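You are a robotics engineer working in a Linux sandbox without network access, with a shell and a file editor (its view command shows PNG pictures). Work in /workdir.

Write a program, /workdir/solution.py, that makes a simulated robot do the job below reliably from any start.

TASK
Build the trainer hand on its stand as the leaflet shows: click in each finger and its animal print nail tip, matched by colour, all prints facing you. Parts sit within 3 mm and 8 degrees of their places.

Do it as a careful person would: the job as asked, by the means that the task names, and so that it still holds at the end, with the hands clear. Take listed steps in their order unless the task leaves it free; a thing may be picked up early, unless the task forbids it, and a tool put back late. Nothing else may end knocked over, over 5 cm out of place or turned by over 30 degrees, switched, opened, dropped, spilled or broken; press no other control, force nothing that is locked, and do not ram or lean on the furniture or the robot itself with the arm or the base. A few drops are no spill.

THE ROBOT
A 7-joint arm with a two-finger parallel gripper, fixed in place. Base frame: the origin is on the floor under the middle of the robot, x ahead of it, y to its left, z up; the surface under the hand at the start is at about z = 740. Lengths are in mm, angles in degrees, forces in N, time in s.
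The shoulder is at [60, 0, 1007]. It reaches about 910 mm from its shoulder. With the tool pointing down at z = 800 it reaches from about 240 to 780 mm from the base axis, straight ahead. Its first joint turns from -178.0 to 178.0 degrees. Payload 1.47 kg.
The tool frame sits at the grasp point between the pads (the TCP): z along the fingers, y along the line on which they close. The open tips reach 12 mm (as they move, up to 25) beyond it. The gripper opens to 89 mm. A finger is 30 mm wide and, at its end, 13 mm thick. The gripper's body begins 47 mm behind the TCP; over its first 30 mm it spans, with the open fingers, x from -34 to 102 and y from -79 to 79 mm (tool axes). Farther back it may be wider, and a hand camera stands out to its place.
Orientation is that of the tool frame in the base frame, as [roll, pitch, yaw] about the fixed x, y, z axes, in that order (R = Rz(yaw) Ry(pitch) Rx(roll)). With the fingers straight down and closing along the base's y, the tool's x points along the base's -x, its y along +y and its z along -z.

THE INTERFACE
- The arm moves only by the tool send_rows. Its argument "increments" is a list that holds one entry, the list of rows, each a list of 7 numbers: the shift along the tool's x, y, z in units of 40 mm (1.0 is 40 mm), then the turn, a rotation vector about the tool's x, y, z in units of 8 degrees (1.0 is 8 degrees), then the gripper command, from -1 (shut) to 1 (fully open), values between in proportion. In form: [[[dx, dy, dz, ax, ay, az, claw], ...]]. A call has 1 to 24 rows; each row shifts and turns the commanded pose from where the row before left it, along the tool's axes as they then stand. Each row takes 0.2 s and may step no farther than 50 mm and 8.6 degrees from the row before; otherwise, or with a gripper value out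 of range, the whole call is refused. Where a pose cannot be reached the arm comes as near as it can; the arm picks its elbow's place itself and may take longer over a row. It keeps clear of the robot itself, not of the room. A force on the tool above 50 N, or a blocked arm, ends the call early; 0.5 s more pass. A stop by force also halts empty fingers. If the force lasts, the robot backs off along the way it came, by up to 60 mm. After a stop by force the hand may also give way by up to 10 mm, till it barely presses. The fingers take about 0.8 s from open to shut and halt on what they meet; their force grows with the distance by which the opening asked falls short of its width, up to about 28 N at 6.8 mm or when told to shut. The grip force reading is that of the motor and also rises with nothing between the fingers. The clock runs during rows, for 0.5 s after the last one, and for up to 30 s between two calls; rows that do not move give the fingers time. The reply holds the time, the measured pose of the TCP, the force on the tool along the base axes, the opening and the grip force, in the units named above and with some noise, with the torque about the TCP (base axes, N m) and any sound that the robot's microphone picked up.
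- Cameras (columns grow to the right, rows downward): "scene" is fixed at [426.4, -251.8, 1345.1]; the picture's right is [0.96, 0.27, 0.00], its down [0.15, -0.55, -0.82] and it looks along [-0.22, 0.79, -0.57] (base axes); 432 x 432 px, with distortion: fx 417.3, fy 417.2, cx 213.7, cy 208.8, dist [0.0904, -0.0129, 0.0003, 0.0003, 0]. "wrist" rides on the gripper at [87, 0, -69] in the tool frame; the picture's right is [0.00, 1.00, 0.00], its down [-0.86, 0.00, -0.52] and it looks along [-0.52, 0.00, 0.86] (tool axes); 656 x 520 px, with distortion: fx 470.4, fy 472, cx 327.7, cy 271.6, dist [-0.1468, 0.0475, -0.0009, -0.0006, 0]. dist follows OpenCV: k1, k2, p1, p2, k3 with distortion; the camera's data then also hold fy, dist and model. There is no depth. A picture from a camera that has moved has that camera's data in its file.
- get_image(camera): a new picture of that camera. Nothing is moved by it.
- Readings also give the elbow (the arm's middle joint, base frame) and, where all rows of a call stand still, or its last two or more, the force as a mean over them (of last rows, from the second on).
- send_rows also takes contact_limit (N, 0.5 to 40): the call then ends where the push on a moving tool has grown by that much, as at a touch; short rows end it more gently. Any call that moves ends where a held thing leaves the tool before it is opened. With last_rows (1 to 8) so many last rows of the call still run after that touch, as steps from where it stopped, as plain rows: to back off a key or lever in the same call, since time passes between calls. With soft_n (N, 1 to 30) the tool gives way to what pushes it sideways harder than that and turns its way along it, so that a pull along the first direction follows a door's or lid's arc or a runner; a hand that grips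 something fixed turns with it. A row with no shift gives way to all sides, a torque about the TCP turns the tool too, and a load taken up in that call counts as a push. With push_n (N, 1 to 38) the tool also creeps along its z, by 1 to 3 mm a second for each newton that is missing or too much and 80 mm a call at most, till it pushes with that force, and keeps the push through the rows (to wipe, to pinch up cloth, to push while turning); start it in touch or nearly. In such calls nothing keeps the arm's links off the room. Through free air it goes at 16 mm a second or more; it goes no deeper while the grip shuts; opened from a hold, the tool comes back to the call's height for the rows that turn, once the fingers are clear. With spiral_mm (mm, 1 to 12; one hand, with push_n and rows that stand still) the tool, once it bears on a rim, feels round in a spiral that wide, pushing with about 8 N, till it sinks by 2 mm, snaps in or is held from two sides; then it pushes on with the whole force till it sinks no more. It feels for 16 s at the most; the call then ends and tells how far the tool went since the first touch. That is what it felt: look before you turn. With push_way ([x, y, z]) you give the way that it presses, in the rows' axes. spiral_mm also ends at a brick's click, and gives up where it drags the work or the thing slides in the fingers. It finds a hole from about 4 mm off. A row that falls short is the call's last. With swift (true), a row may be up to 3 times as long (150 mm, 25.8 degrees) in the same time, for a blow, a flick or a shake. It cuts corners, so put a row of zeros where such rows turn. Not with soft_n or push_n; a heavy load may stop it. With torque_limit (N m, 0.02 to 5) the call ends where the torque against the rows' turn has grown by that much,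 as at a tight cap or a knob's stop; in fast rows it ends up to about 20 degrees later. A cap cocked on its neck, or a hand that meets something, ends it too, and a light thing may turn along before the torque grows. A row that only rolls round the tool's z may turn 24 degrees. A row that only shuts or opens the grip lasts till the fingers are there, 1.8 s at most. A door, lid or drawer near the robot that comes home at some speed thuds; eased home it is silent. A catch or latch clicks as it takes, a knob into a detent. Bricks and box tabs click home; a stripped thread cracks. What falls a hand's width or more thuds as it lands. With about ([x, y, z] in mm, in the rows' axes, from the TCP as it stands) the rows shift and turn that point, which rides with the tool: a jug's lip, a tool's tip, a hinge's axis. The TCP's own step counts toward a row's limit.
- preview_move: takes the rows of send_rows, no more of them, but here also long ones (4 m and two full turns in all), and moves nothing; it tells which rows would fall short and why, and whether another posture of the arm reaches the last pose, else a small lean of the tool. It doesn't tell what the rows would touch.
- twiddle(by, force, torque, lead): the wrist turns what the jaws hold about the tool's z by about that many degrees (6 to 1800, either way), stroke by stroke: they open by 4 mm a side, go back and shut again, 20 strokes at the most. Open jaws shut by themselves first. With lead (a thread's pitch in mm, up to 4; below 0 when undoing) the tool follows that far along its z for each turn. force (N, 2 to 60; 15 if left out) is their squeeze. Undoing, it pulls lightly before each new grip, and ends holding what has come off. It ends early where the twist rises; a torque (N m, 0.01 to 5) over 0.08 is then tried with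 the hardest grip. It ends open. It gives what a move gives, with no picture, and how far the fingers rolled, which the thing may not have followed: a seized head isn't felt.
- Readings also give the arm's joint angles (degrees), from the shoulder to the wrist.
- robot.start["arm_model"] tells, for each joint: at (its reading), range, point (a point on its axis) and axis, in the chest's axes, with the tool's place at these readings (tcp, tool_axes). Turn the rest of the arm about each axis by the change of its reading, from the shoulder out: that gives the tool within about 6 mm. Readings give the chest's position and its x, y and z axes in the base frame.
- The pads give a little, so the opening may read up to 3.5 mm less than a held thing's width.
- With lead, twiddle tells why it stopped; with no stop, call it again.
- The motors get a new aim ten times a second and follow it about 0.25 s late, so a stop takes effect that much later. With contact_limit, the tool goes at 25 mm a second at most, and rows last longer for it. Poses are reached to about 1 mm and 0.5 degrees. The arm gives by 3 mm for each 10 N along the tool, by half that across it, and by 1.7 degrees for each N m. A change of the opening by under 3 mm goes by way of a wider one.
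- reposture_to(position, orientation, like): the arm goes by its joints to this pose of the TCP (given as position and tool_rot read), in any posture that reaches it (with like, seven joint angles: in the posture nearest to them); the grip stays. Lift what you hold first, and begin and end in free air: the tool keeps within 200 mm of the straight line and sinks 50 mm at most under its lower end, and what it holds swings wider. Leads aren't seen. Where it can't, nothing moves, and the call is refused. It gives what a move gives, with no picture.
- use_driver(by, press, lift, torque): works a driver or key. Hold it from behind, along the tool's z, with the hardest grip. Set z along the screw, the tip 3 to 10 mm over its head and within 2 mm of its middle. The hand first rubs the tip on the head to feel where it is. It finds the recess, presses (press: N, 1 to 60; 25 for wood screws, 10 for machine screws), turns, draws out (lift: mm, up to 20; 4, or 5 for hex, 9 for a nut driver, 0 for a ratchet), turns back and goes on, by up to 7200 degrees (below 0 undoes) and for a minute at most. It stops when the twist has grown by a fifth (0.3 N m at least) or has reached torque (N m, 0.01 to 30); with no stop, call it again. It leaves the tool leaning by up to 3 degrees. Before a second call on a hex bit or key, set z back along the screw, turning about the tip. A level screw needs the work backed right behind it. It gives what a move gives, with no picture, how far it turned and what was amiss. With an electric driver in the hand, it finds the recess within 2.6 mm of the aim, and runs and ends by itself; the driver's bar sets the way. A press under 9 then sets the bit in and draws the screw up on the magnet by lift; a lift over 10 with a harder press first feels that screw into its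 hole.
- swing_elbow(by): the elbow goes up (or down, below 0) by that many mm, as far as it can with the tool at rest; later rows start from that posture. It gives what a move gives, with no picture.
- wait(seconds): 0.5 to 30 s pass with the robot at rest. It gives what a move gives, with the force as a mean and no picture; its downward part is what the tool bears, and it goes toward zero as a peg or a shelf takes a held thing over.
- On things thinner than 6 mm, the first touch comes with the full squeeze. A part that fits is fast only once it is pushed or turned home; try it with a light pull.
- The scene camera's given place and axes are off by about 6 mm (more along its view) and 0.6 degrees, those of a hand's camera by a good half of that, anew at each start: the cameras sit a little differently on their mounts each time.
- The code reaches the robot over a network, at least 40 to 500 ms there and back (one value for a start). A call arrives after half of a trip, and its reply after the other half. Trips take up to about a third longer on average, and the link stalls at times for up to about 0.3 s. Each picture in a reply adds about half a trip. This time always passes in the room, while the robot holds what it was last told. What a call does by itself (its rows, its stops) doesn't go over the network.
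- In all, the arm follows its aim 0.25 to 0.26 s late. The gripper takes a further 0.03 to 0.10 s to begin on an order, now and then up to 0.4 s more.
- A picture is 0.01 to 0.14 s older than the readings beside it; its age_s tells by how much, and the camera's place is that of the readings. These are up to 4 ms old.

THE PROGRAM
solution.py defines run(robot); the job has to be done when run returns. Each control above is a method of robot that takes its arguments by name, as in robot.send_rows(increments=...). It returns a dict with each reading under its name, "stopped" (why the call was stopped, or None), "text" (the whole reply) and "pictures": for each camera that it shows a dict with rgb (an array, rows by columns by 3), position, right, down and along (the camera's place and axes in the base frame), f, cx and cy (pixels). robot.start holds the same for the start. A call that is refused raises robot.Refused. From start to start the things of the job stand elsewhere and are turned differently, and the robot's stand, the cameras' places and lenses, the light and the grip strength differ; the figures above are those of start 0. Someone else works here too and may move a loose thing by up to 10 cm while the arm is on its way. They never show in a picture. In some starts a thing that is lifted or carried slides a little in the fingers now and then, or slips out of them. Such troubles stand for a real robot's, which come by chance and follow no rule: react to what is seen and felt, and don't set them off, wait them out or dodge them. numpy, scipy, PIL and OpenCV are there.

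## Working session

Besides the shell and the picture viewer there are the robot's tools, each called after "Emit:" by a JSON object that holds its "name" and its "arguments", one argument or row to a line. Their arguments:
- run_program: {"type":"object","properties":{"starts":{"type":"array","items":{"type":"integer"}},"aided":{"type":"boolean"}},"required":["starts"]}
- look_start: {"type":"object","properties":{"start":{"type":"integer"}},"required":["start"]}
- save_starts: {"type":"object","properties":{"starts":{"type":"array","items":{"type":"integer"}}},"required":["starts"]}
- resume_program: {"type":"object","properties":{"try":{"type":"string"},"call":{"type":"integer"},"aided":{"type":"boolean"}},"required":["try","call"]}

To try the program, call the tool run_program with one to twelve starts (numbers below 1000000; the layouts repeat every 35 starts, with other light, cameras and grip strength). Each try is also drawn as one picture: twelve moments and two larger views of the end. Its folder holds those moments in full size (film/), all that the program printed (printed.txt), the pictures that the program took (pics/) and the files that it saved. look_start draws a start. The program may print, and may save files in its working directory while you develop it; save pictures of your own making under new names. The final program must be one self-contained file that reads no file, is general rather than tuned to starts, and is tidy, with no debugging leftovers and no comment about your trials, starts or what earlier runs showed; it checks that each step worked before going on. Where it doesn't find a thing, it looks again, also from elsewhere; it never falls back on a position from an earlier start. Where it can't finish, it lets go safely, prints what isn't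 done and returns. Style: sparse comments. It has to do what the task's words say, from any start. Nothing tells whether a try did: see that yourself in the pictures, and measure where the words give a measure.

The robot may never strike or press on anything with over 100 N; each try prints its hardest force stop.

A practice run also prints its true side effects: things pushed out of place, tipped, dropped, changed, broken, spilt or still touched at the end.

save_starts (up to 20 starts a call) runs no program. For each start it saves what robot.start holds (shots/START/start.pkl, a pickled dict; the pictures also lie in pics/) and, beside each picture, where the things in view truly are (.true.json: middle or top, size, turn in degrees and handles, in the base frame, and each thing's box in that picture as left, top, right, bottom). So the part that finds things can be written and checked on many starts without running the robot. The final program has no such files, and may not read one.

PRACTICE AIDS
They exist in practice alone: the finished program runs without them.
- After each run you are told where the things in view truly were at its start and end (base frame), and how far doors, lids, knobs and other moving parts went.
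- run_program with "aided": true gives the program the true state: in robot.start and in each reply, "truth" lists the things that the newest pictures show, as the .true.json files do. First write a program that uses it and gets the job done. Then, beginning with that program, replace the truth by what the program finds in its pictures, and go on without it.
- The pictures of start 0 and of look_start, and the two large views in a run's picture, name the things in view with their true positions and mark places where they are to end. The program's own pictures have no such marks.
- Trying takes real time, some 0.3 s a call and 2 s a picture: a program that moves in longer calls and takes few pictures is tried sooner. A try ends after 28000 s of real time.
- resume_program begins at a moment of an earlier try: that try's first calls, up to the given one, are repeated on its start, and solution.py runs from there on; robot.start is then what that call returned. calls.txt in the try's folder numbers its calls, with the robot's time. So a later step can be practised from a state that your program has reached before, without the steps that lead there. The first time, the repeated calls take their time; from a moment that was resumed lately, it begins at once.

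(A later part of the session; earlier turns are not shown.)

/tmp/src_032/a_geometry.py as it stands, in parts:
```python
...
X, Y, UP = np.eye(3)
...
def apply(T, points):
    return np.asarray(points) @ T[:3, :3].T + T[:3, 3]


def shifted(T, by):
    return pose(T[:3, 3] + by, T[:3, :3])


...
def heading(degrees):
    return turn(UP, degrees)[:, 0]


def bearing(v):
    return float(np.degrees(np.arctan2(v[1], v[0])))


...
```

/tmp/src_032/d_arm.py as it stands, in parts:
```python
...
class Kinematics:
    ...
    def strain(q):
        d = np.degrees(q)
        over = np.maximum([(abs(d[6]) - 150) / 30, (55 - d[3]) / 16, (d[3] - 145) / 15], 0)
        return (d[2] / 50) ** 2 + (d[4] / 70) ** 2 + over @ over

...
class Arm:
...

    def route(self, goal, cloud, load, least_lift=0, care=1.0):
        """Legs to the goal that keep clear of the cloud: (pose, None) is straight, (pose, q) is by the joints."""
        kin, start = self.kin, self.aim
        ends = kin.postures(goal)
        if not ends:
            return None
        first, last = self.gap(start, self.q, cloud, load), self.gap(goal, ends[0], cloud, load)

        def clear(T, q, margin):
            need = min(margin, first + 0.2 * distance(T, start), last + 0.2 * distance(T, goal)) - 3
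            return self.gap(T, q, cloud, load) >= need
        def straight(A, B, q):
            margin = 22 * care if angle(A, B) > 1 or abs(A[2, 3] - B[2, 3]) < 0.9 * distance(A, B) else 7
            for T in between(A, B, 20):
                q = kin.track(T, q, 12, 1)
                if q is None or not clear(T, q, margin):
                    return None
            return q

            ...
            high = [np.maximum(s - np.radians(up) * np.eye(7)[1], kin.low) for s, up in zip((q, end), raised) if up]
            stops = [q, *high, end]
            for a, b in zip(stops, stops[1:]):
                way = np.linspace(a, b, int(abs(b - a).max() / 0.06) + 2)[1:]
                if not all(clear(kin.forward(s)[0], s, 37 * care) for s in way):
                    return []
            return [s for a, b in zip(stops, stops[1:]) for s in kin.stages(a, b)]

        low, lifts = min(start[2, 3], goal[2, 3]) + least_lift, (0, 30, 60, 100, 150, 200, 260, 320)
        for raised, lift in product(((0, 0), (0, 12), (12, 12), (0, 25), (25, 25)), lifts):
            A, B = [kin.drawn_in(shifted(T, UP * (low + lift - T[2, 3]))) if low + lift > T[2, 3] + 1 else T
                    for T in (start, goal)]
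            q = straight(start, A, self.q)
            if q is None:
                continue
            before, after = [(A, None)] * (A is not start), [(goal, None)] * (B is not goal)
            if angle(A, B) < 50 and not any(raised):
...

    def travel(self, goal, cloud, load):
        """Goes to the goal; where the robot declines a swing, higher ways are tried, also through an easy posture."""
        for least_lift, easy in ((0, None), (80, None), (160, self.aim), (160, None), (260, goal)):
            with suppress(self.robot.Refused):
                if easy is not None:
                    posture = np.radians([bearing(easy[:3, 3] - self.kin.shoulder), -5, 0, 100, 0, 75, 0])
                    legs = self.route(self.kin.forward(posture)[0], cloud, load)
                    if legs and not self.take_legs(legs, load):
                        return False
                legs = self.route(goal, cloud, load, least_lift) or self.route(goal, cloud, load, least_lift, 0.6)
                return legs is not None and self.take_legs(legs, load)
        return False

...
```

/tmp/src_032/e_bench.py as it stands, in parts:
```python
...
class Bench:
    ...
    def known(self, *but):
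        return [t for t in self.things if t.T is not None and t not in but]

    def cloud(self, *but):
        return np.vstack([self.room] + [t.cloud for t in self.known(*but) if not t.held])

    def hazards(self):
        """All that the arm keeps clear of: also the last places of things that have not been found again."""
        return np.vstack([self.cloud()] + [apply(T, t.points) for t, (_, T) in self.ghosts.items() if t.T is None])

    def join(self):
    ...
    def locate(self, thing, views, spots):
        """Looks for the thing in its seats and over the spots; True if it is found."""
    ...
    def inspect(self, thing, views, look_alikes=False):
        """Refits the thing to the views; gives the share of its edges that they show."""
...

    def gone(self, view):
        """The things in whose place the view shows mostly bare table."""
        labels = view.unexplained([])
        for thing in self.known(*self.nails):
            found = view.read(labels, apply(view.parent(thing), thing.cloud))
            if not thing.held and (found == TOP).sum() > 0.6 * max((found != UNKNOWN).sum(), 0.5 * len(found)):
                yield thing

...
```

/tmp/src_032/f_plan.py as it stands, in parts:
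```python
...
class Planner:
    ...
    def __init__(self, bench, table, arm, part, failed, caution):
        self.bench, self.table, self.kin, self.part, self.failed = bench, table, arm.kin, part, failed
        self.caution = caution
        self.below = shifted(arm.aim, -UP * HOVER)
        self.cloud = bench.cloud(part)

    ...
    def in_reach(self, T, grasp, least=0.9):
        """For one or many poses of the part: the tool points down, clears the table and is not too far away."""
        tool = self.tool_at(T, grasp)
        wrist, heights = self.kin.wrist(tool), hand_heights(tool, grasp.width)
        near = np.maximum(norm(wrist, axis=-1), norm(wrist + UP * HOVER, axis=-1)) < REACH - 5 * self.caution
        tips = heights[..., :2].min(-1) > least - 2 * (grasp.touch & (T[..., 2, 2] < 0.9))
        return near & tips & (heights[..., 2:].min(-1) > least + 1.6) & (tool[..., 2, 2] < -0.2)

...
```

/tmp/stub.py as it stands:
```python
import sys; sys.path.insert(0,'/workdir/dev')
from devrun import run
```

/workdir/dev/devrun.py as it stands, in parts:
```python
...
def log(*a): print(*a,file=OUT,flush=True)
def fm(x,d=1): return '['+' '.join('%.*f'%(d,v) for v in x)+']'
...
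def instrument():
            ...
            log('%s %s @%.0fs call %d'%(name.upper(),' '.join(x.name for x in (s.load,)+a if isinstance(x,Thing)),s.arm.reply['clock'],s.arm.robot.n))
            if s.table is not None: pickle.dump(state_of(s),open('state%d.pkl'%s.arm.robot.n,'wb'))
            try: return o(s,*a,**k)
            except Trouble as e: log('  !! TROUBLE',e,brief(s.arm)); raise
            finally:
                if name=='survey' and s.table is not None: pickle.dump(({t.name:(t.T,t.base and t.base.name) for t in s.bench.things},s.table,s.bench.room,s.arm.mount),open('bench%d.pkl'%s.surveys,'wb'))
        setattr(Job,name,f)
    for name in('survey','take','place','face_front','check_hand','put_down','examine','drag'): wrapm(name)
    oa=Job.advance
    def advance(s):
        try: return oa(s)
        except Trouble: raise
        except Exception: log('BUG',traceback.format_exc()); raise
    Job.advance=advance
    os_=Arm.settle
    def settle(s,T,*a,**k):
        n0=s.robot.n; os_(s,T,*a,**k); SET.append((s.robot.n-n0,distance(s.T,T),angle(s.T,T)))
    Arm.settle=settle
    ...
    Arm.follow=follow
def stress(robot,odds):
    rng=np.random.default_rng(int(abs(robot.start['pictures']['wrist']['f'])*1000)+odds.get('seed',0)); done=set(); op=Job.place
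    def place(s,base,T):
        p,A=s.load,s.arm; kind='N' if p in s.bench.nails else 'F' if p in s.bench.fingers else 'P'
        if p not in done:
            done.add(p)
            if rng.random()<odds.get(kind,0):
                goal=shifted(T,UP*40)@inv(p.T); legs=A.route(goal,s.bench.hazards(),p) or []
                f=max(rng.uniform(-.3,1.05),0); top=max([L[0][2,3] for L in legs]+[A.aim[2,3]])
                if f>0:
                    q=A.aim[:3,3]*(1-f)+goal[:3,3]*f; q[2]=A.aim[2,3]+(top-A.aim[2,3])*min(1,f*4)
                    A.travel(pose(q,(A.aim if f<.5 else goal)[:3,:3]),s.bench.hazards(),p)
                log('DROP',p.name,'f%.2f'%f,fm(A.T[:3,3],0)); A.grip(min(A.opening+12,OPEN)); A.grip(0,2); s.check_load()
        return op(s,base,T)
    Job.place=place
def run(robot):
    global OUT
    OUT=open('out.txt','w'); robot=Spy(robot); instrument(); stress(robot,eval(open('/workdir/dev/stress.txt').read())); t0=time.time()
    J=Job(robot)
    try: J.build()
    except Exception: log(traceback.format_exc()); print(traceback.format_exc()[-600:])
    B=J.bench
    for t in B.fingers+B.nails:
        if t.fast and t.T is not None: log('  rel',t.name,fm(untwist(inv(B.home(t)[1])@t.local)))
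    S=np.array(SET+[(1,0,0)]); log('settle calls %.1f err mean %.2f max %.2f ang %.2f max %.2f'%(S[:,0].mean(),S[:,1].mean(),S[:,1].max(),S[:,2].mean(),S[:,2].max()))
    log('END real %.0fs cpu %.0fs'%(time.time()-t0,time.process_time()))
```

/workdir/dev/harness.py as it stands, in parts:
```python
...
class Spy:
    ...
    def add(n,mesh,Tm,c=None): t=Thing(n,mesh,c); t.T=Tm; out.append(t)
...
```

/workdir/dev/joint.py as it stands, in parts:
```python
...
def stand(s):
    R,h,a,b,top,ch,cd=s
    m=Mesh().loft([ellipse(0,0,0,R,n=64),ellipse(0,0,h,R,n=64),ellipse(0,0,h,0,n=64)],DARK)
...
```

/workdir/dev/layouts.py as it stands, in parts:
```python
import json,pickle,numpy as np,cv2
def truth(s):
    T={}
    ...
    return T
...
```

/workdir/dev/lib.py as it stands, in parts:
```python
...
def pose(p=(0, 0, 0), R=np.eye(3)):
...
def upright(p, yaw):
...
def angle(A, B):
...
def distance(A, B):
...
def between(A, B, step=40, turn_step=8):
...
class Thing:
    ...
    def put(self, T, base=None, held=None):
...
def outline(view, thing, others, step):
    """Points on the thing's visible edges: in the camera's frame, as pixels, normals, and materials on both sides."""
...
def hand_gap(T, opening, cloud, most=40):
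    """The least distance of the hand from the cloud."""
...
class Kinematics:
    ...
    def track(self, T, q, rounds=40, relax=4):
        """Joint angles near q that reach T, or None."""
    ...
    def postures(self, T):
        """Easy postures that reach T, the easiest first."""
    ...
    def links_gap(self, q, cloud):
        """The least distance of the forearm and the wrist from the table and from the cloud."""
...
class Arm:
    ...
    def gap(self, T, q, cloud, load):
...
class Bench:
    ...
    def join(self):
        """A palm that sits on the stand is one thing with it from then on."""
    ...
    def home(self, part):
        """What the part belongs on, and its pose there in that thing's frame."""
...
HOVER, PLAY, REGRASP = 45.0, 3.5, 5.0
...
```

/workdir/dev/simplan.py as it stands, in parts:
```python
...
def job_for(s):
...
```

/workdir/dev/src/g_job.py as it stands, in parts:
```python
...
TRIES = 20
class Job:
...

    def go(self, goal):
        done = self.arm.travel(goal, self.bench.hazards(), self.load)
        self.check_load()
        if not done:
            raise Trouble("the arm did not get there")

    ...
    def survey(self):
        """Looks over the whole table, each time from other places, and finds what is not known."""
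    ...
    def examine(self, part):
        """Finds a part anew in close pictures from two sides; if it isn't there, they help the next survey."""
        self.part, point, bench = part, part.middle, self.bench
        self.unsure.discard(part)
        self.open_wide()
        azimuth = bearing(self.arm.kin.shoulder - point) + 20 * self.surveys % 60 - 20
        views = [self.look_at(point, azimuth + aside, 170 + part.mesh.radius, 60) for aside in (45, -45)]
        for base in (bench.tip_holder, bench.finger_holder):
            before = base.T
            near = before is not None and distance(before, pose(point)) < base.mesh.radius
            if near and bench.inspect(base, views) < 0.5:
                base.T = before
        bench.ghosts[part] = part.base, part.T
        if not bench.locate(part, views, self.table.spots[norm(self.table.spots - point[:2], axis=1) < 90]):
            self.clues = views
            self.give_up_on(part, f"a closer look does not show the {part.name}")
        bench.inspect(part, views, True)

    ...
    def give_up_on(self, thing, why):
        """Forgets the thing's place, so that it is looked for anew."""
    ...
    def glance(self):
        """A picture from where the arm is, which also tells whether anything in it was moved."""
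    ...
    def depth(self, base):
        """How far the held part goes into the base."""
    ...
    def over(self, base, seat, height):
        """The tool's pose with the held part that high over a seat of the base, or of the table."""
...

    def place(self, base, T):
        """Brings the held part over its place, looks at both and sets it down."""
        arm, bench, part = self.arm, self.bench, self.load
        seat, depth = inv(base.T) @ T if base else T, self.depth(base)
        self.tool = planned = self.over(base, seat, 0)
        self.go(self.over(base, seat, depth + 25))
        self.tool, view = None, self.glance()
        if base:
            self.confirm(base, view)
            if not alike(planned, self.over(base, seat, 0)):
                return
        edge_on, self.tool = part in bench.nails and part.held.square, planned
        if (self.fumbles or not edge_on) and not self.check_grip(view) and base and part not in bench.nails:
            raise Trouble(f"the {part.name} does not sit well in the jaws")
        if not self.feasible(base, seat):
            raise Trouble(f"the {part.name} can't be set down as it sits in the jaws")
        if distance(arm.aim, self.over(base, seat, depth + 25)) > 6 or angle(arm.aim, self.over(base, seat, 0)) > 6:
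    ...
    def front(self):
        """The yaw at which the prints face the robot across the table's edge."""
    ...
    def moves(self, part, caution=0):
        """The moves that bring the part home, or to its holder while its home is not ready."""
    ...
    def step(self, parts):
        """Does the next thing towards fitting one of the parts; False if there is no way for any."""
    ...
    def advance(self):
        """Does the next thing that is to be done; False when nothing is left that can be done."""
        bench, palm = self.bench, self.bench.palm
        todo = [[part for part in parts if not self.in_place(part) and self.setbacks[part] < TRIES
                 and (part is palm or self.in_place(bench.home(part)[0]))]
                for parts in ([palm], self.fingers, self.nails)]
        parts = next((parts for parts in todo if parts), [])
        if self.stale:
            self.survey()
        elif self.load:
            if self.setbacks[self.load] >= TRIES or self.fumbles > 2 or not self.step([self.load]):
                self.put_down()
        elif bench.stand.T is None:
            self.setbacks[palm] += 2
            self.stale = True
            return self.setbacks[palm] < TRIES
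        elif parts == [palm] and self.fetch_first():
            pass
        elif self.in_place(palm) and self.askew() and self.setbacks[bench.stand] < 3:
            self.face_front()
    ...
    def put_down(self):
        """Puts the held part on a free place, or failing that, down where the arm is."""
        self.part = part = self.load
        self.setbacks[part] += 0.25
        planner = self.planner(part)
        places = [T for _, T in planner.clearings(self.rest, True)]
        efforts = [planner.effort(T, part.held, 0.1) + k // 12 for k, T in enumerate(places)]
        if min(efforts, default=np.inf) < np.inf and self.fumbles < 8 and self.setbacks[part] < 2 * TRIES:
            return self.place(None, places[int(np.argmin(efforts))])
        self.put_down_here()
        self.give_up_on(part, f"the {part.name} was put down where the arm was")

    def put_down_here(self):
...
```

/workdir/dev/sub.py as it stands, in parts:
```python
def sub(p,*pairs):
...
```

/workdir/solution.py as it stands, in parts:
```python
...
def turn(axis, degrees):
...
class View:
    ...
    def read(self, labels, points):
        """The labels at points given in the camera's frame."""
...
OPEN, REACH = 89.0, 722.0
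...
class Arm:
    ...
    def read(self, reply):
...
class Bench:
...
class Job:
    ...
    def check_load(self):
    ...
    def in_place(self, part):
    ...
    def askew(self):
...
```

```bash
cd /workdir/dev; cat > /tmp/e1.py <<'E'
from sub import sub
sub('e_bench.py',
('''    def hazards(self):
        """All that the arm keeps clear of: also the last places of things that have not been found again."""
        return np.vstack([self.cloud()] + [apply(T, t.points) for t, (_, T) in self.ghosts.items() if t.T is None])
''','''    def hazards(self, *but):
        """All that the arm keeps clear of: also the last places of things that have not been found again."""
        return np.vstack([self.cloud(*but)] + [apply(T, t.points) for t, (_, T) in self.ghosts.items() if t.T is None])
'''),
('''    def gone(self, view):
''','''    def hidden(self, thing, view):
        return len(outline(view, thing, self.known(), 3)[0]) < 100

    def gone(self, view):
'''))
sub('f_plan.py',
('self.cloud = bench.cloud(part)','self.cloud = bench.hazards(part)'),
('REACH - 5 * self.caution','REACH - 14 * self.caution'))
sub('d_arm.py',
('''    def route(self, goal, cloud, load, least_lift=0, care=1.0):
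        """Legs to the goal that keep clear of the cloud: (pose, None) is straight, (pose, q) is by the joints."""
''','''    def route(self, goal, cloud, load, least_lift=0, care=1.0, detours=()):
        """Legs to the goal that keep clear of the cloud: (pose, None) is straight, (pose, q) is by the joints.

        Detours are lists of poses to go through; the first that is clear is taken.
        """
'''),
('''        low, lifts = min(start''','''        for detour in detours:
            q = self.q
            for A, B in zip([start] + detour, detour + [goal]):
                q = None if q is None else straight(A, B, q)
            if q is not None and kin.strain(q) < kin.strain(ends[0]) + 0.4:
                return [(T, None) for T in detour + [goal]]
        low, lifts = min(start'''),
('def travel(self, goal, cloud, load):','def travel(self, goal, cloud, load, detours=()):'),
('''                legs = self.route(goal, cloud, load, least_lift) or self.route(goal, cloud, load, least_lift, 0.6)
''','''                legs = self.route(goal, cloud, load, least_lift, 1, detours)
                legs = legs or self.route(goal, cloud, load, least_lift, 0.6)
'''))
sub('g_job.py',
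('''    def go(self, goal):
        done = self.arm.travel(goal, self.bench.hazards(), self.load)
''','''    def go(self, goal, detours=()):
        done = self.arm.travel(goal, self.bench.hazards(), self.load, detours)
'''),
('''        bench.ghosts[part] = part.base, part.T
        if not bench.locate(part, views, self.table.spots[norm(self.table.spots - point[:2], axis=1) < 90]):
            self.clues = views
            self.give_up_on(part, f"a closer look does not show the {part.name}")
''','''        base, T = bench.ghosts[part] = part.base, part.T
        if not bench.locate(part, views, self.table.spots[norm(self.table.spots - point[:2], axis=1) < 90]):
            part.put(T, base)
            if bench.inspect(part, views) < 0.6:
                self.clues, part.T = views, T
                self.give_up_on(part, f"a closer look does not show the {part.name}")
'''),
('''    def place(self, base, T):
''','''    def from_behind(self, goal):
        """Ways to a pose over the hand that stay low for long and keep away from the table's edge."""
        palm, down = self.bench.palm.T, UP * (self.arm.aim[2, 3] - goal[2, 3])
        ways = []
        for azimuth, far in product((90, 60, 30), (120, 145, 100)) if down[2] < -40 else ():
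            high = shifted(goal, heading(bearing(palm[:, 0]) + azimuth) * far)
            aside = palm[:3, 0] * max(110 - (inv(palm) @ high)[0, 3], 0)
            ways.append([shifted(high, down + aside), shifted(high, down), shifted(high, UP * 10)])
        return ways

    def place(self, base, T):
'''),
('''        self.go(self.over(base, seat, depth + 25))
        self.tool, view = None, self.glance()
        if base:
''','''        above = self.over(base, seat, depth + 25)
        self.go(above, self.from_behind(above) if base in self.fingers else ())
        self.tool, view = None, self.glance()
        if base and not (part is bench.palm and bench.hidden(base, view)):
'''),
('''        if self.stale:
            self.survey()
        elif self.load:
            if self.setbacks[self.load] >= TRIES or self.fumbles > 2 or not self.step([self.load]):
''','''        if self.stale and self.load is not palm:  # a held palm blocks the view
            self.survey()
        elif self.load:
            if self.stale or self.setbacks[self.load] >= TRIES or self.fumbles > 2 or not self.step([self.load]):
'''),
('''        """Puts the held part on a free place, or failing that, down where the arm is."""
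''','''        """Sets the held part down on a free place, or failing that, lowers it there as it is held."""
'''),
('''        self.put_down_here()
        self.give_up_on(part, f"the {part.name} was put down where the arm was")
''','''        for T in places[::len(places) // 4 + 1]:
            by = (apply(T, part.mesh.middle) - apply(self.arm.aim, part.middle)) * [1, 1, 0]
            if self.arm.travel(shifted(self.arm.aim, by), self.bench.hazards(), part):
                break
        self.put_down_here()
        self.give_up_on(part, f"the {part.name} could not be set down properly")
'''))
E
/tmp/py /tmp/e1.py; ./build.sh; cat simplan.py; cat /tmp/sp.sh; grep -n "def between" -A8 src/a_geometry.py
```

```text
from harness import *
from layouts import truth
import json
class FakeTable: pass
def bench_for(s):
    T={}
    for k in (s,s+35):
        try: T={**truth(k),**T}
        except Exception: pass
    B=Bench(); mi,ri=T['trainer middle finger'],T['trainer ring finger']
    U=lambda t:upright([*t['centre'][:2],740],t['yaw'])
    B.stand.put(U(T['hand stand'])); B.tip_holder.put(U(T['snake nail tip'])); B.finger_holder.put(U(mi)@pose([44.5,0,0]))
    if 'trainer palm' in T: B.palm.put(U(T['trainer palm'])@pose([14.5,0,0]))
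    for i,f in enumerate(B.fingers):
        t=T['trainer '+f.name]
        if t['tilt']<30: f.put(B.finger_holder.T@pose([44.5*[-2,1,-1,2,0][i],0,20]),B.finger_holder)
        else:
            r=f.lying(0 if t['tilt']>80 else 60); A=upright([0,0,740],t['yaw'])@r; f.put(shifted(A,(np.array(t['centre'])-apply(A,f.mesh.middle))*[1,1,0]))
    import glob
    for fn in glob.glob('/tmp/bench_*'):
        if int(fn[:-4].split('start')[1])%35==s and s!=13:
            P,tab,room=pickle.load(open(fn,'rb'))
            for t in B.things[:9]:
                if P[t.name][0] is not None: t.put(P[t.name][0],B.finger_holder if P[t.name][1] else None)
            if '014' in fn:
                for i,n in enumerate(B.nails): n.put(B.tip_holder.T@pose([35.5*[1,-2,2,0,-1][i],0,20]),B.tip_holder)
                B.room=room; return B,tab
    for i,n in enumerate(B.nails): n.put(B.tip_holder.T@pose([35.5*[1,-2,2,0,-1][i],0,20]),B.tip_holder)
    tab=FakeTable(); tab.yaw=-45; back,left=heading(45)[:2],heading(135)[:2]
    d,sd=np.mgrid[372:1000:5,-300:560:5]; tab.xy=d[...,None]*back+sd[...,None]*left; tab.bare=np.ones(d.shape,bool)
    t=T.get('trainer hand leaflet')
    if t is None:
        far=max((x.cloud[:,:2]@back).max() for x in B.known()); t=dict(centre=[*(back*(far+25+96)+left*(B.finger_holder.T[:2,3]@left)),873],yaw=-45,size=[420,193,265],tilt=0)
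    g=np.mgrid[-210:211:10,0:194:10].reshape(2,-1).T
    B.room=apply(upright([*t['centre'][:2],740],t['yaw']),np.c_[g[:,0],g[:,1]-96,np.minimum(20+1.5*g[:,1],270)])
    return B,tab
class Rb: pass
def job_for(s):
    r=Rb(); r.start=pickle.load(open(f'/workdir/shots/{s}/start.pkl','rb')); J=Job(r); B,tab=bench_for(s)
    if B.palm.T is None: B.palm.put(upright([100,600,740],0))
    J.bench,J.table,J.stale,J.part=B,tab,False,B.palm; J.arm.tint=np.zeros(3); J.fingers=[B.fingers[c] for c in (0,1,4,3,2)]; J.nails=[B.nails[c] for c in (0,4,1,3,2)]
    J.out=[]
    def pick(p,g):
        J.e=g.cost+J.planner(p).effort(p.T,g)
        if p.base is B.home(p)[0] and g.square and p is not B.palm: p.fast=True; J.out.append('!%.0f'%J.e); return
        J.rest,J.load=p.T,p; p.put(inv(g.T),held=g)
    def place(b,T):
        p=J.load; g=p.held; J.load=None; e=J.e+J.planner(p).effort(T,g); p.put(T,b); home=b is B.home(p)[0]; B.join()
        p.fast=home and p is not B.palm and (g.square or p in B.nails)
        if not(home and g.square and e<3): J.out.append('%s:%s%s%d/%.0f'%(p.name[:2],'.' if home else 'H' if b else 'S','E' if g.width>50 else '',round(np.degrees(np.arccos(-g.T[2,2]))),e))
    def face(): B.palm.T=upright(B.palm.T[:3,3],J.front())
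    def survey(): J.stale=False; J.out.append('?'); J.setbacks.update([p for p in J.setbacks]*TRIES)
    J.pick,J.place,J.face_front,J.survey,J.check_hand=pick,place,face,survey,lambda:0
    return J
def finish(J):
    for _ in range(80):
        if not J.advance(): break
    return ' '.join(J.out+['FAIL '+p.name for p in J.fingers+J.nails if not p.fast])
if __name__=='__main__':
  for s in map(int,sys.argv[1:]):
    t0=time.time(); print(s,finish(job_for(s)),'%.0fs'%(time.time()-t0),flush=True)
(/tmp/py simplan.py $(seq 0 17) > /tmp/o1.txt 2>&1 & /tmp/py simplan.py $(seq 18 34) > /tmp/o2.txt 2>&1; wait); cat /tmp/o1.txt /tmp/o2.txt
84:def between(A, B, step=40, turn_step=8):
85-    shift, spin = B[:3, 3] - A[:3, 3], turn_of(A[:3, :3].T @ B[:3, :3])
86-    n = int(max(norm(shift) / step, norm(spin) / turn_step) - 1e-6) + 1
87-    return [pose(A[:3, 3] + shift * t, A[:3, :3] @ turn(spin, t)) for t in np.arange(1, n + 1) / n]
88-
89-
```

```bash
cd /workdir/dev; /tmp/py - <<'E'
from sub import sub
sub('g_job.py',('''            part.put(T, base)
            if bench.inspect(part, views) < 0.6:''','''            part.put(T, base)
            part.views = views
            if bench.inspect(part, views) < 0.6:'''))
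E
./build.sh; cat > /tmp/r6.py <<'E'
from simplan import *
for s in map(int,sys.argv[1:]):
    J=job_for(s); B,A=J.bench,J.arm; t0=time.time()
    B.stand.put(upright(B.stand.T[:3,3],J.front())); B.palm.put(B.stand.T@pose([0,0,18]),B.stand); B.join()
    for f in B.fingers: f.put(B.palm.T@B.home(f)[1],B.palm); f.fast=True
    o=[]
    for n in J.nails:
        g,b,T=J.moves(n)[0]; A.aim=shifted(n.T@g.T,UP*HOVER); A.q=A.kin.postures(A.aim)[0]; A.opening=3; J.load=n; J.rest=n.T; n.put(inv(g.T),held=g)
        seat=inv(b.T)@T; goal=J.over(b,seat,J.depth(b)+25); W=J.from_behind(goal)
        legs=A.route(goal,B.hazards(),n,0,1,W); old=A.route(goal,B.hazards(),n)
        k=next((i for i,w in enumerate(W) if legs and legs[0][0] is w[0]),'-')
        o.append('%s%s z%.0f/%.0f'%(k,'' if angle(A.aim,goal)<50 else 'R',max(T[2,3] for T,_ in old) if old else -1,goal[2,3]))
        n.put(T,b); n.fast=True; J.load=None
    print(s,' | '.join(o),'%.0fs'%(time.time()-t0),flush=True)
E
cp /tmp/r6.py /tmp/r6_.py; (PYTHONPATH=/workdir/dev /tmp/py /tmp/r6.py $(seq 0 17) > /tmp/o1.txt 2>&1 & PYTHONPATH=/workdir/dev /tmp/py /tmp/r6.py $(seq 18 34) > /tmp/o2.txt 2>&1; wait); cat /tmp/o1.txt /tmp/o2.txt
```

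```text
Traceback (most recent call last):
  File "/tmp/r6.py", line 1, in <module>
    from simplan import *
  File "/workdir/dev/simplan.py", line 1, in <module>
    from harness import *
  File "/workdir/dev/harness.py", line 1, in <module>
    from lib import *
  File "/workdir/dev/lib.py", line 10, in <module>
    import cv2
ModuleNotFoundError: No module named 'cv2'
Traceback (most recent call last):
  File "/tmp/r6.py", line 1, in <module>
    from simplan import *
  File "/workdir/dev/simplan.py", line 1, in <module>
    from harness import *
  File "/workdir/dev/harness.py", line 1, in <module>
    from lib import *
  File "/workdir/dev/lib.py", line 10, in <module>
    import cv2
ModuleNotFoundError: No module named 'cv2'
```

```bash
cd /workdir/dev; (/tmp/py /tmp/r6.py $(seq 0 17) > /tmp/o1.txt 2>&1 & /tmp/py /tmp/r6.py $(seq 18 34) > /tmp/o2.txt 2>&1; wait); cat /tmp/o1.txt /tmp/o2.txt
```

```text
0 - z1049/949 | 1 z984/984 | 0 z1050/1002 | 0 z1004/1004 | 0 z1050/1013 9s
1 - z1049/951 | - z985/985 | 0 z1050/1003 | 0 z1005/1005 | 0 z1050/1014 7s
2 - z1049/949 | 0 z984/984 | 0 z1050/1002 | 0 z1004/1004 | 0 z1050/1013 7s
3 - z1049/949 | 0 z984/984 | - z1002/1002 | 0 z1004/1004 | 0 z1049/1013 12s
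Traceback (most recent call last):
  File "/tmp/r6.py", line 8, in <module>
    g,b,T=J.moves(n)[0]; A.aim=shifted(n.T@g.T,UP*HOVER); A.q=A.kin.postures(A.aim)[0]; A.opening=3; J.load=n; J.rest=n.T; n.put(inv(g.T),held=g)
          ~~~~~~~^^^
  File "/workdir/dev/lib.py", line 2007, in moves
    return planner.plan(goals, rest) if goals else []
           ~~~~~~~~~~~~^^^^^^^^^^^^^
  File "/workdir/dev/lib.py", line 1479, in plan
    places = [(part.base, rest)] + bench.holes(part, (0, 180)) + self.clearings(rest)
                                                                 ~~~~~~~~~~~~~~^^^^^^
  File "/workdir/dev/lib.py", line 1408, in clearings
    room, inland = cKDTree(self.cloud[:, :2]).query(xy)[0] - radius, table.inland(xy) - radius
                                                                     ^^^^^^^^^^^^
AttributeError: 'FakeTable' object has no attribute 'inland'
Traceback (most recent call last):
  File "/tmp/r6.py", line 8, in <module>
    g,b,T=J.moves(n)[0]; A.aim=shifted(n.T@g.T,UP*HOVER); A.q=A.kin.postures(A.aim)[0]; A.opening=3; J.load=n; J.rest=n.T; n.put(inv(g.T),held=g)
          ~~~~~~~^^^
  File "/workdir/dev/lib.py", line 2007, in moves
    return planner.plan(goals, rest) if goals else []
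           ~~~~~~~~~~~~^^^^^^^^^^^^^
  File "/workdir/dev/lib.py", line 1479, in plan
    places = [(part.base, rest)] + bench.holes(part, (0, 180)) + self.clearings(rest)
                                                                 ~~~~~~~~~~~~~~^^^^^^
  File "/workdir/dev/lib.py", line 1408, in clearings
    room, inland = cKDTree(self.cloud[:, :2]).query(xy)[0] - radius, table.inland(xy) - radius
                                                                     ^^^^^^^^^^^^
AttributeError: 'FakeTable' object has no attribute 'inland'
```

```bash
cd /workdir/dev; sed -i 's/^class FakeTable: pass/class FakeTable(Table):\n    def __init__(s): pass/' simplan.py; cat > /tmp/r7.py <<'E'
from simplan import *
for s in map(int,sys.argv[1:]):
    J=job_for(s); B,A=J.bench,J.arm; t0=time.time()
    B.stand.put(upright(B.stand.T[:3,3],J.front())); B.palm.put(B.stand.T@pose([0,0,18]),B.stand); B.join()
    for f in B.fingers: f.put(B.palm.T@B.home(f)[1],B.palm); f.fast=True
    for n in J.nails[:3]:
        g,b,T=J.moves(n)[0]; A.aim=shifted(n.T@g.T,UP*HOVER); A.q=A.kin.postures(A.aim)[0]; A.opening=3; J.load=n; J.rest=n.T; n.put(inv(g.T),held=g)
        seat=inv(b.T)@T; goal=J.over(b,seat,J.depth(b)+25); W=J.from_behind(goal); cloud=B.hazards()
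        first,last=A.gap(A.aim,A.q,cloud,n),A.gap(goal,A.kin.postures(goal)[0],cloud,n); o=[]
        for w in W[:6]:
            q=A.q; r='ok'
            for i,(a,c) in enumerate(zip([A.aim]+w,w+[goal])):
                for Tt in between(a,c,20):
                    q=A.kin.track(Tt,q,12,1)
                    if q is None: r='L%d reach'%i; break
                    need=min(22 if i!=2 else 7,first+.2*distance(Tt,A.aim),last+.2*distance(Tt,goal))-3
                    if A.gap(Tt,q,cloud,n)<need: r='L%d h%.0f/room%.0f l%.0f n%.0f'%(i,hand_gap(Tt,3,cloud),hand_gap(Tt,3,B.room),A.kin.links_gap(q,cloud),need); break
                if r!='ok': break
            o.append(r if r!='ok' else 'ok %.1f'%A.kin.strain(q))
        print(s,n.name[:4],'cam%+.0f'%(goal[:3,0]@B.palm.T[:3,0]),'last%.0f'%last,' | '.join(o),flush=True)
        n.put(T,b); n.fast=True; J.load=None
E
/tmp/py /tmp/r7.py 0 1 3 6
```

```text
0 leop cam+1 last10 L0 h34/room40 l100 n19 | L0 h35/room40 l100 n19 | L0 h34/room40 l100 n19 | L0 h34/room40 l100 n19 | L0 h34/room40 l100 n19 | L0 h34/room40 l100 n19
0 chee cam+1 last10 L0 h37/room40 l100 n19 | ok 0.0 | L0 h37/room40 l100 n19 | L0 h37/room40 l100 n19 | L0 h37/room40 l100 n19 | L0 h37/room40 l100 n19
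0 zebr cam-1 last10 ok 0.0 | ok 0.0 | ok 0.0 | ok 0.0 | ok 0.0 | L1 h18/room40 l74 n19
1 leop cam+1 last10 L0 h34/room40 l100 n19 | L0 h34/room40 l100 n19 | L0 h34/room40 l100 n19 | L0 h34/room40 l100 n19 | L0 h34/room40 l100 n19 | L0 h34/room40 l100 n19
1 chee cam+1 last10 L0 h37/room40 l100 n19 | L0 h37/room40 l100 n19 | L0 h37/room40 l100 n19 | L0 h37/room40 l100 n19 | L0 h37/room40 l100 n19 | L0 h37/room40 l100 n19
1 zebr cam-1 last10 ok 0.0 | ok 0.0 | ok 0.0 | ok 0.0 | ok 0.0 | L1 h18/room40 l73 n19
3 leop cam+1 last10 L3 h10/room40 l100 n10 | L3 h10/room40 l100 n11 | L3 h10/room40 l100 n10 | L3 h3/room40 l100 n14 | L3 h5/room40 l100 n14 | L1 h19/room40 l65 n19
3 chee cam+1 last10 ok 0.0 | ok 0.0 | ok 0.0 | ok 0.0 | ok 0.0 | ok 0.0
3 zebr cam-1 last10 L0 h2/room40 l77 n19 | L0 h1/room40 l77 n19 | L0 h2/room40 l76 n19 | L0 h0/room40 l76 n19 | L0 h0/room40 l77 n19 | L0 h7/room40 l76 n19
6 leop cam+1 last10 L2 reach | L1 reach | L3 h10/room40 l100 n10 | L3 h3/room40 l100 n14 | L3 h5/room40 l100 n14 | L0 h35/room40 l100 n19
6 chee cam+1 last10 ok 0.0 | ok 0.0 | ok 0.0 | ok 0.0 | ok 0.0 | ok 0.0
6 zebr cam-1 last10 L0 h15/room40 l96 n17 | L0 h17/room40 l96 n17 | L0 h14/room40 l95 n17 | L0 h14/room40 l95 n17 | L0 h16/room40 l96 n17 | L0 h13/room40 l95 n17
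```

```bash
cd /workdir/dev; /tmp/py - <<'E'
from sub import sub
sub('g_job.py',('''        palm, down = self.bench.palm.T, UP * (self.arm.aim[2, 3] - goal[2, 3])
        ways = []
        for azimuth, far in product((90, 60, 30), (120, 145, 100)) if down[2] < -40 else ():
            high = shifted(goal, heading(bearing(palm[:, 0]) + azimuth) * far)
            aside = palm[:3, 0] * max(110 - (inv(palm) @ high)[0, 3], 0)
            ways.append([shifted(high, down + aside), shifted(high, down), shifted(high, UP * 10)])
        return ways
''','''        palm, ways = self.bench.palm.T, []
        start = shifted(self.arm.aim, palm[:3, 1] * 30 + UP * 15)
        down = UP * (start[2, 3] - goal[2, 3])
        for azimuth, far, right, up in product((90, 60, 30), (120, 100, 145), (110, 190), (10, 45)):
            behind = shifted(goal, heading(bearing(palm[:, 0]) + azimuth) * far)
            corner = shifted(behind, down + palm[:3, 0] * max(right - (inv(palm) @ behind)[0, 3], 0))
            ways.append([start, corner, shifted(behind, down), shifted(behind, UP * up), shifted(goal, UP * up)])
        return ways if down[2] < -30 else []
'''))
E
./build.sh; sed -i 's/legs\[0\]\[0\] is w\[0\]/len(legs)>1 and legs[1][0] is w[1]/' /tmp/r6.py; (/tmp/py /tmp/r6.py $(seq 0 17) > /tmp/o1.txt 2>&1 & /tmp/py /tmp/r6.py $(seq 18 34) > /tmp/o2.txt 2>&1; wait); cat /tmp/o1.txt /tmp/o2.txt | sed -E 's# z([0-9]+)/[0-9]+# \1#g'
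```

```text
0 1 1049 | 0 984 | 0 1050 | 0 1004 | 0 1050 12s
1 1 1049 | 0 985 | 0 1050 | 0 1005 | 0 1050 11s
2 5 1049 | 0 984 | 0 1050 | 0 1004 | 0 1050 11s
3 1 1049 | 0 984 | - 1002 | 0 1004 | 0 1049 13s
Traceback (most recent call last):
  File "/tmp/r6.py", line 8, in <module>
    g,b,T=J.moves(n)[0]; A.aim=shifted(n.T@g.T,UP*HOVER); A.q=A.kin.postures(A.aim)[0]; A.opening=3; J.load=n; J.rest=n.T; n.put(inv(g.T),held=g)
          ~~~~~~~^^^
  File "/workdir/dev/lib.py", line 2008, in moves
    return planner.plan(goals, rest) if goals else []
           ~~~~~~~~~~~~^^^^^^^^^^^^^
  File "/workdir/dev/lib.py", line 1479, in plan
    places = [(part.base, rest)] + bench.holes(part, (0, 180)) + self.clearings(rest)
                                                                 ~~~~~~~~~~~~~~^^^^^^
  File "/workdir/dev/lib.py", line 1408, in clearings
    room, inland = cKDTree(self.cloud[:, :2]).query(xy)[0] - radius, table.inland(xy) - radius
                                                                     ~~~~~~~~~~~~^^^^
  File "/workdir/dev/lib.py", line 1189, in inland
    return np.minimum((xy - self.xy[0, 0]) @ self.back, (self.xy[0, -1] - xy) @ self.left)
                                             ^^^^^^^^^
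AttributeError: 'FakeTable' object has no attribute 'back'
Traceback (most recent call last):
  File "/tmp/r6.py", line 8, in <module>
    g,b,T=J.moves(n)[0]; A.aim=shifted(n.T@g.T,UP*HOVER); A.q=A.kin.postures(A.aim)[0]; A.opening=3; J.load=n; J.rest=n.T; n.put(inv(g.T),held=g)
          ~~~~~~~^^^
  File "/workdir/dev/lib.py", line 2008, in moves
    return planner.plan(goals, rest) if goals else []
           ~~~~~~~~~~~~^^^^^^^^^^^^^
  File "/workdir/dev/lib.py", line 1479, in plan
    places = [(part.base, rest)] + bench.holes(part, (0, 180)) + self.clearings(rest)
                                                                 ~~~~~~~~~~~~~~^^^^^^
  File "/workdir/dev/lib.py", line 1408, in clearings
    room, inland = cKDTree(self.cloud[:, :2]).query(xy)[0] - radius, table.inland(xy) - radius
                                                                     ~~~~~~~~~~~~^^^^
  File "/workdir/dev/lib.py", line 1189, in inland
    return np.minimum((xy - self.xy[0, 0]) @ self.back, (self.xy[0, -1] - xy) @ self.left)
                                             ^^^^^^^^^
AttributeError: 'FakeTable' object has no attribute 'back'
```

```bash
cd /workdir/dev; sed -i 's/back,left=heading(45)\[:2\],heading(135)\[:2\]/back,left=tab.back,tab.left=heading(45)[:2],heading(135)[:2]/' simplan.py; (/tmp/py /tmp/r6.py $(seq 4 19) > /tmp/o1.txt 2>&1 & /tmp/py /tmp/r6.py $(seq 20 34) > /tmp/o2.txt 2>&1; wait); cat /tmp/o1.txt /tmp/o2.txt | sed -E 's# z([0-9]+)/[0-9]+# \1#g' | tail -40
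```

```text
4 5 1049 | 0 986 | 0 1049 | 0 1005 | 0 1049 11s
5 1 1049 | 0 986 | 0 1050 | 0 1005 | 0 1014 8s
6 13 1050 | 0 985 | 0 1050 | 0 1005 | 0 1050 9s
7 1 1049 | 0 985 | - 1049 | 0 1004 | 0 1013 13s
8 1 1049 | 0 986 | 0 1004 | 0 1005 | 0 1015 7s
9 1 1049 | 0 986 | 0 1049 | 0 1005 | 0 1050 8s
10 1 1049 | 0 986 | - 1050 | 0 1005 | 0 1015 8s
11 1 1050 | 0 986 | 0 1050 | 0 1005 | 0 1014 8s
12 1 999 | 0 986 | 0 1004 | 0 1006 | 0 1015 10s
13 1 1049 | 0 986 | 0 1050 | 0 1005 | 0 1015 10s
14 1 1049 | 0 986 | 0 1050 | 0 1005 | 0 1050 7s
15 1 1049 | 0 985 | 0 1003 | 0 1005 | - 1014 8s
16 13 1049 | 0 985 | 4 1049 | 0 1004 | 4 1013 11s
17 1 1049 | 0 986 | - 1050 | 0 1005 | 0 1050 11s
18 1 1049 | 0 986 | 0 1049 | 0 1005 | 0 1015 11s
19 1 999 | 0 986 | 0 1050 | 0 1005 | 0 1015 10s
20 1 1049 | 0 985 | - 1050 | 0 1005 | 0 1050 11s
21 1 1049 | 0 986 | 0 1050 | 0 1005 | 0 1015 8s
22 1 1049 | 0 986 | 0 1050 | 0 1005 | 0 1015 6s
23 1 1049 | 0 986 | 0 1049 | 0 1005 | 0 1015 7s
24 1 999 | 0 985 | 0 1003 | 0 1005 | 0 1014 6s
25 1 1049 | 0 986 | 0 1050 | 0 1005 | 0 1015 8s
26 1 1048 | 0 985 | 0 1003 | 0 1005 | 0 1014 7s
27 1 1049 | 0 986 | 0 1050 | 0 1005 | 0 1015 7s
28 1 1049 | 0 986 | 0 1050 | 0 1005 | 0 1015 10s
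29 5 1049 | 0 986 | 0 1050 | 0 1005 | 0 1015 9s
30 1 1049 | 0 986 | 0 1050 | 0 1005 | 0 1014 9s
31 1 1049 | 0 984 | - 1050 | 0 1004 | 0 1049 12s
32 1 1049 | 0 985 | 2 1050 | 0 1004 | 0 1050 8s
33 1 1049 | 0 986 | 0 1050 | 0 1005 | 0 1015 7s
34 1 1049 | 0 986 | 0 1049 | 0 1005 | 0 1015 9s
```

```bash
cd /workdir/dev; /tmp/py - <<'E'
s=open('devrun.py').read()
a=s.index('def stress'); b=s.index('def run(')
s=s[:a]+'''def stress(robot,odds):
    rng=np.random.default_rng(int(abs(robot.start['pictures']['wrist']['f'])*1000)+odds.get('seed',0)); done=set(); op=Job.place; ol=Arm.take_legs; pend=[]
    def drop(A,p,f):
        log('DROP',p.name,'f%.2f'%f,fm(A.T[:3,3],0)); A.grip(min(A.opening+12,OPEN)); A.grip(0,2)
    def take_legs(A,legs,load):
        if not pend or load is None: return ol(A,legs,load)
        f=pend.pop(); P=[A.aim]+[L[0] for L in legs]; d=np.cumsum([distance(a,b) for a,b in zip(P,P[1:])]); k=min(np.searchsorted(d,f*d[-1]),len(legs)-1)
        if legs[k][1] is None:
            t=1-(d[k]-f*d[-1])/max(distance(P[k],P[k+1]),1); W=between(P[k],P[k+1],5); legs=legs[:k]+[(W[int(np.clip(t,0,.999)*len(W))],None)]
        else: legs=legs[:k+1]
        ol(A,legs,load); drop(A,load,f); return False
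    def place(s,base,T):
        p,A=s.load,s.arm; kind='N' if p in s.bench.nails else 'F' if p in s.bench.fingers else 'P'
        if p not in done:
            done.add(p)
            if rng.random()<odds.get(kind,0):
                if kind!='P': pend.append(rng.uniform(0,1))
                else:
                    foot=apply(A.aim@p.T,0*UP); f=rng.uniform(0,.4); to=foot*(1-f)+T[:3,3]*f; to[2]=foot[2]+10
                    for _ in range(20):
                        R=turn(UP,rng.uniform(-60,60))@turn((A.aim@p.T)[:3,0],rng.choice([-1,1])*22)
                        if A.travel(pose(to,R)@pose(-foot)@A.aim,s.bench.hazards(),p): break
                    log('DROP palm'); A.grip(OPEN); A.grip(0,2); s.check_load()
        return op(s,base,T)
    Job.place=place; Arm.take_legs=take_legs
    if odds.get('stop'):
        oa=Job.advance
        Job.advance=lambda s: not(s.in_place(s.bench.palm) and not s.stale and not s.load and not s.askew()) and oa(s)
        Job.fetch_first=lambda s: False
'''+s[b:]
s=s.replace("""    oa=Job.advance
    def advance(s):""","""    og=Job.give_up_on
    def give_up_on(s,t,why):
        if 'missed' in why: log('   MISS opening',s.last_grip)
        return og(s,t,why)
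    Job.give_up_on=give_up_on
    oh=Bench.hidden
    def hidden(s,t,v): log('   visible points',len(outline(v,t,s.known(),3)[0])); return oh(s,t,v)
    Bench.hidden=hidden
    ogr=Arm.grip
    def grip(s,w,rows=1):
        ogr(s,w,rows)
        if rows==2: Job.last_grip=(s.opening,s.force,s.reply['stopped'])
    Arm.grip=grip
    oa=Job.advance
    def advance(s):""",1)
open('devrun.py','w').write(s)
E
echo "dict(P=1,stop=1)" > stress.txt; cp /tmp/stub.py ../solution.py
```

```text
(no output)
```

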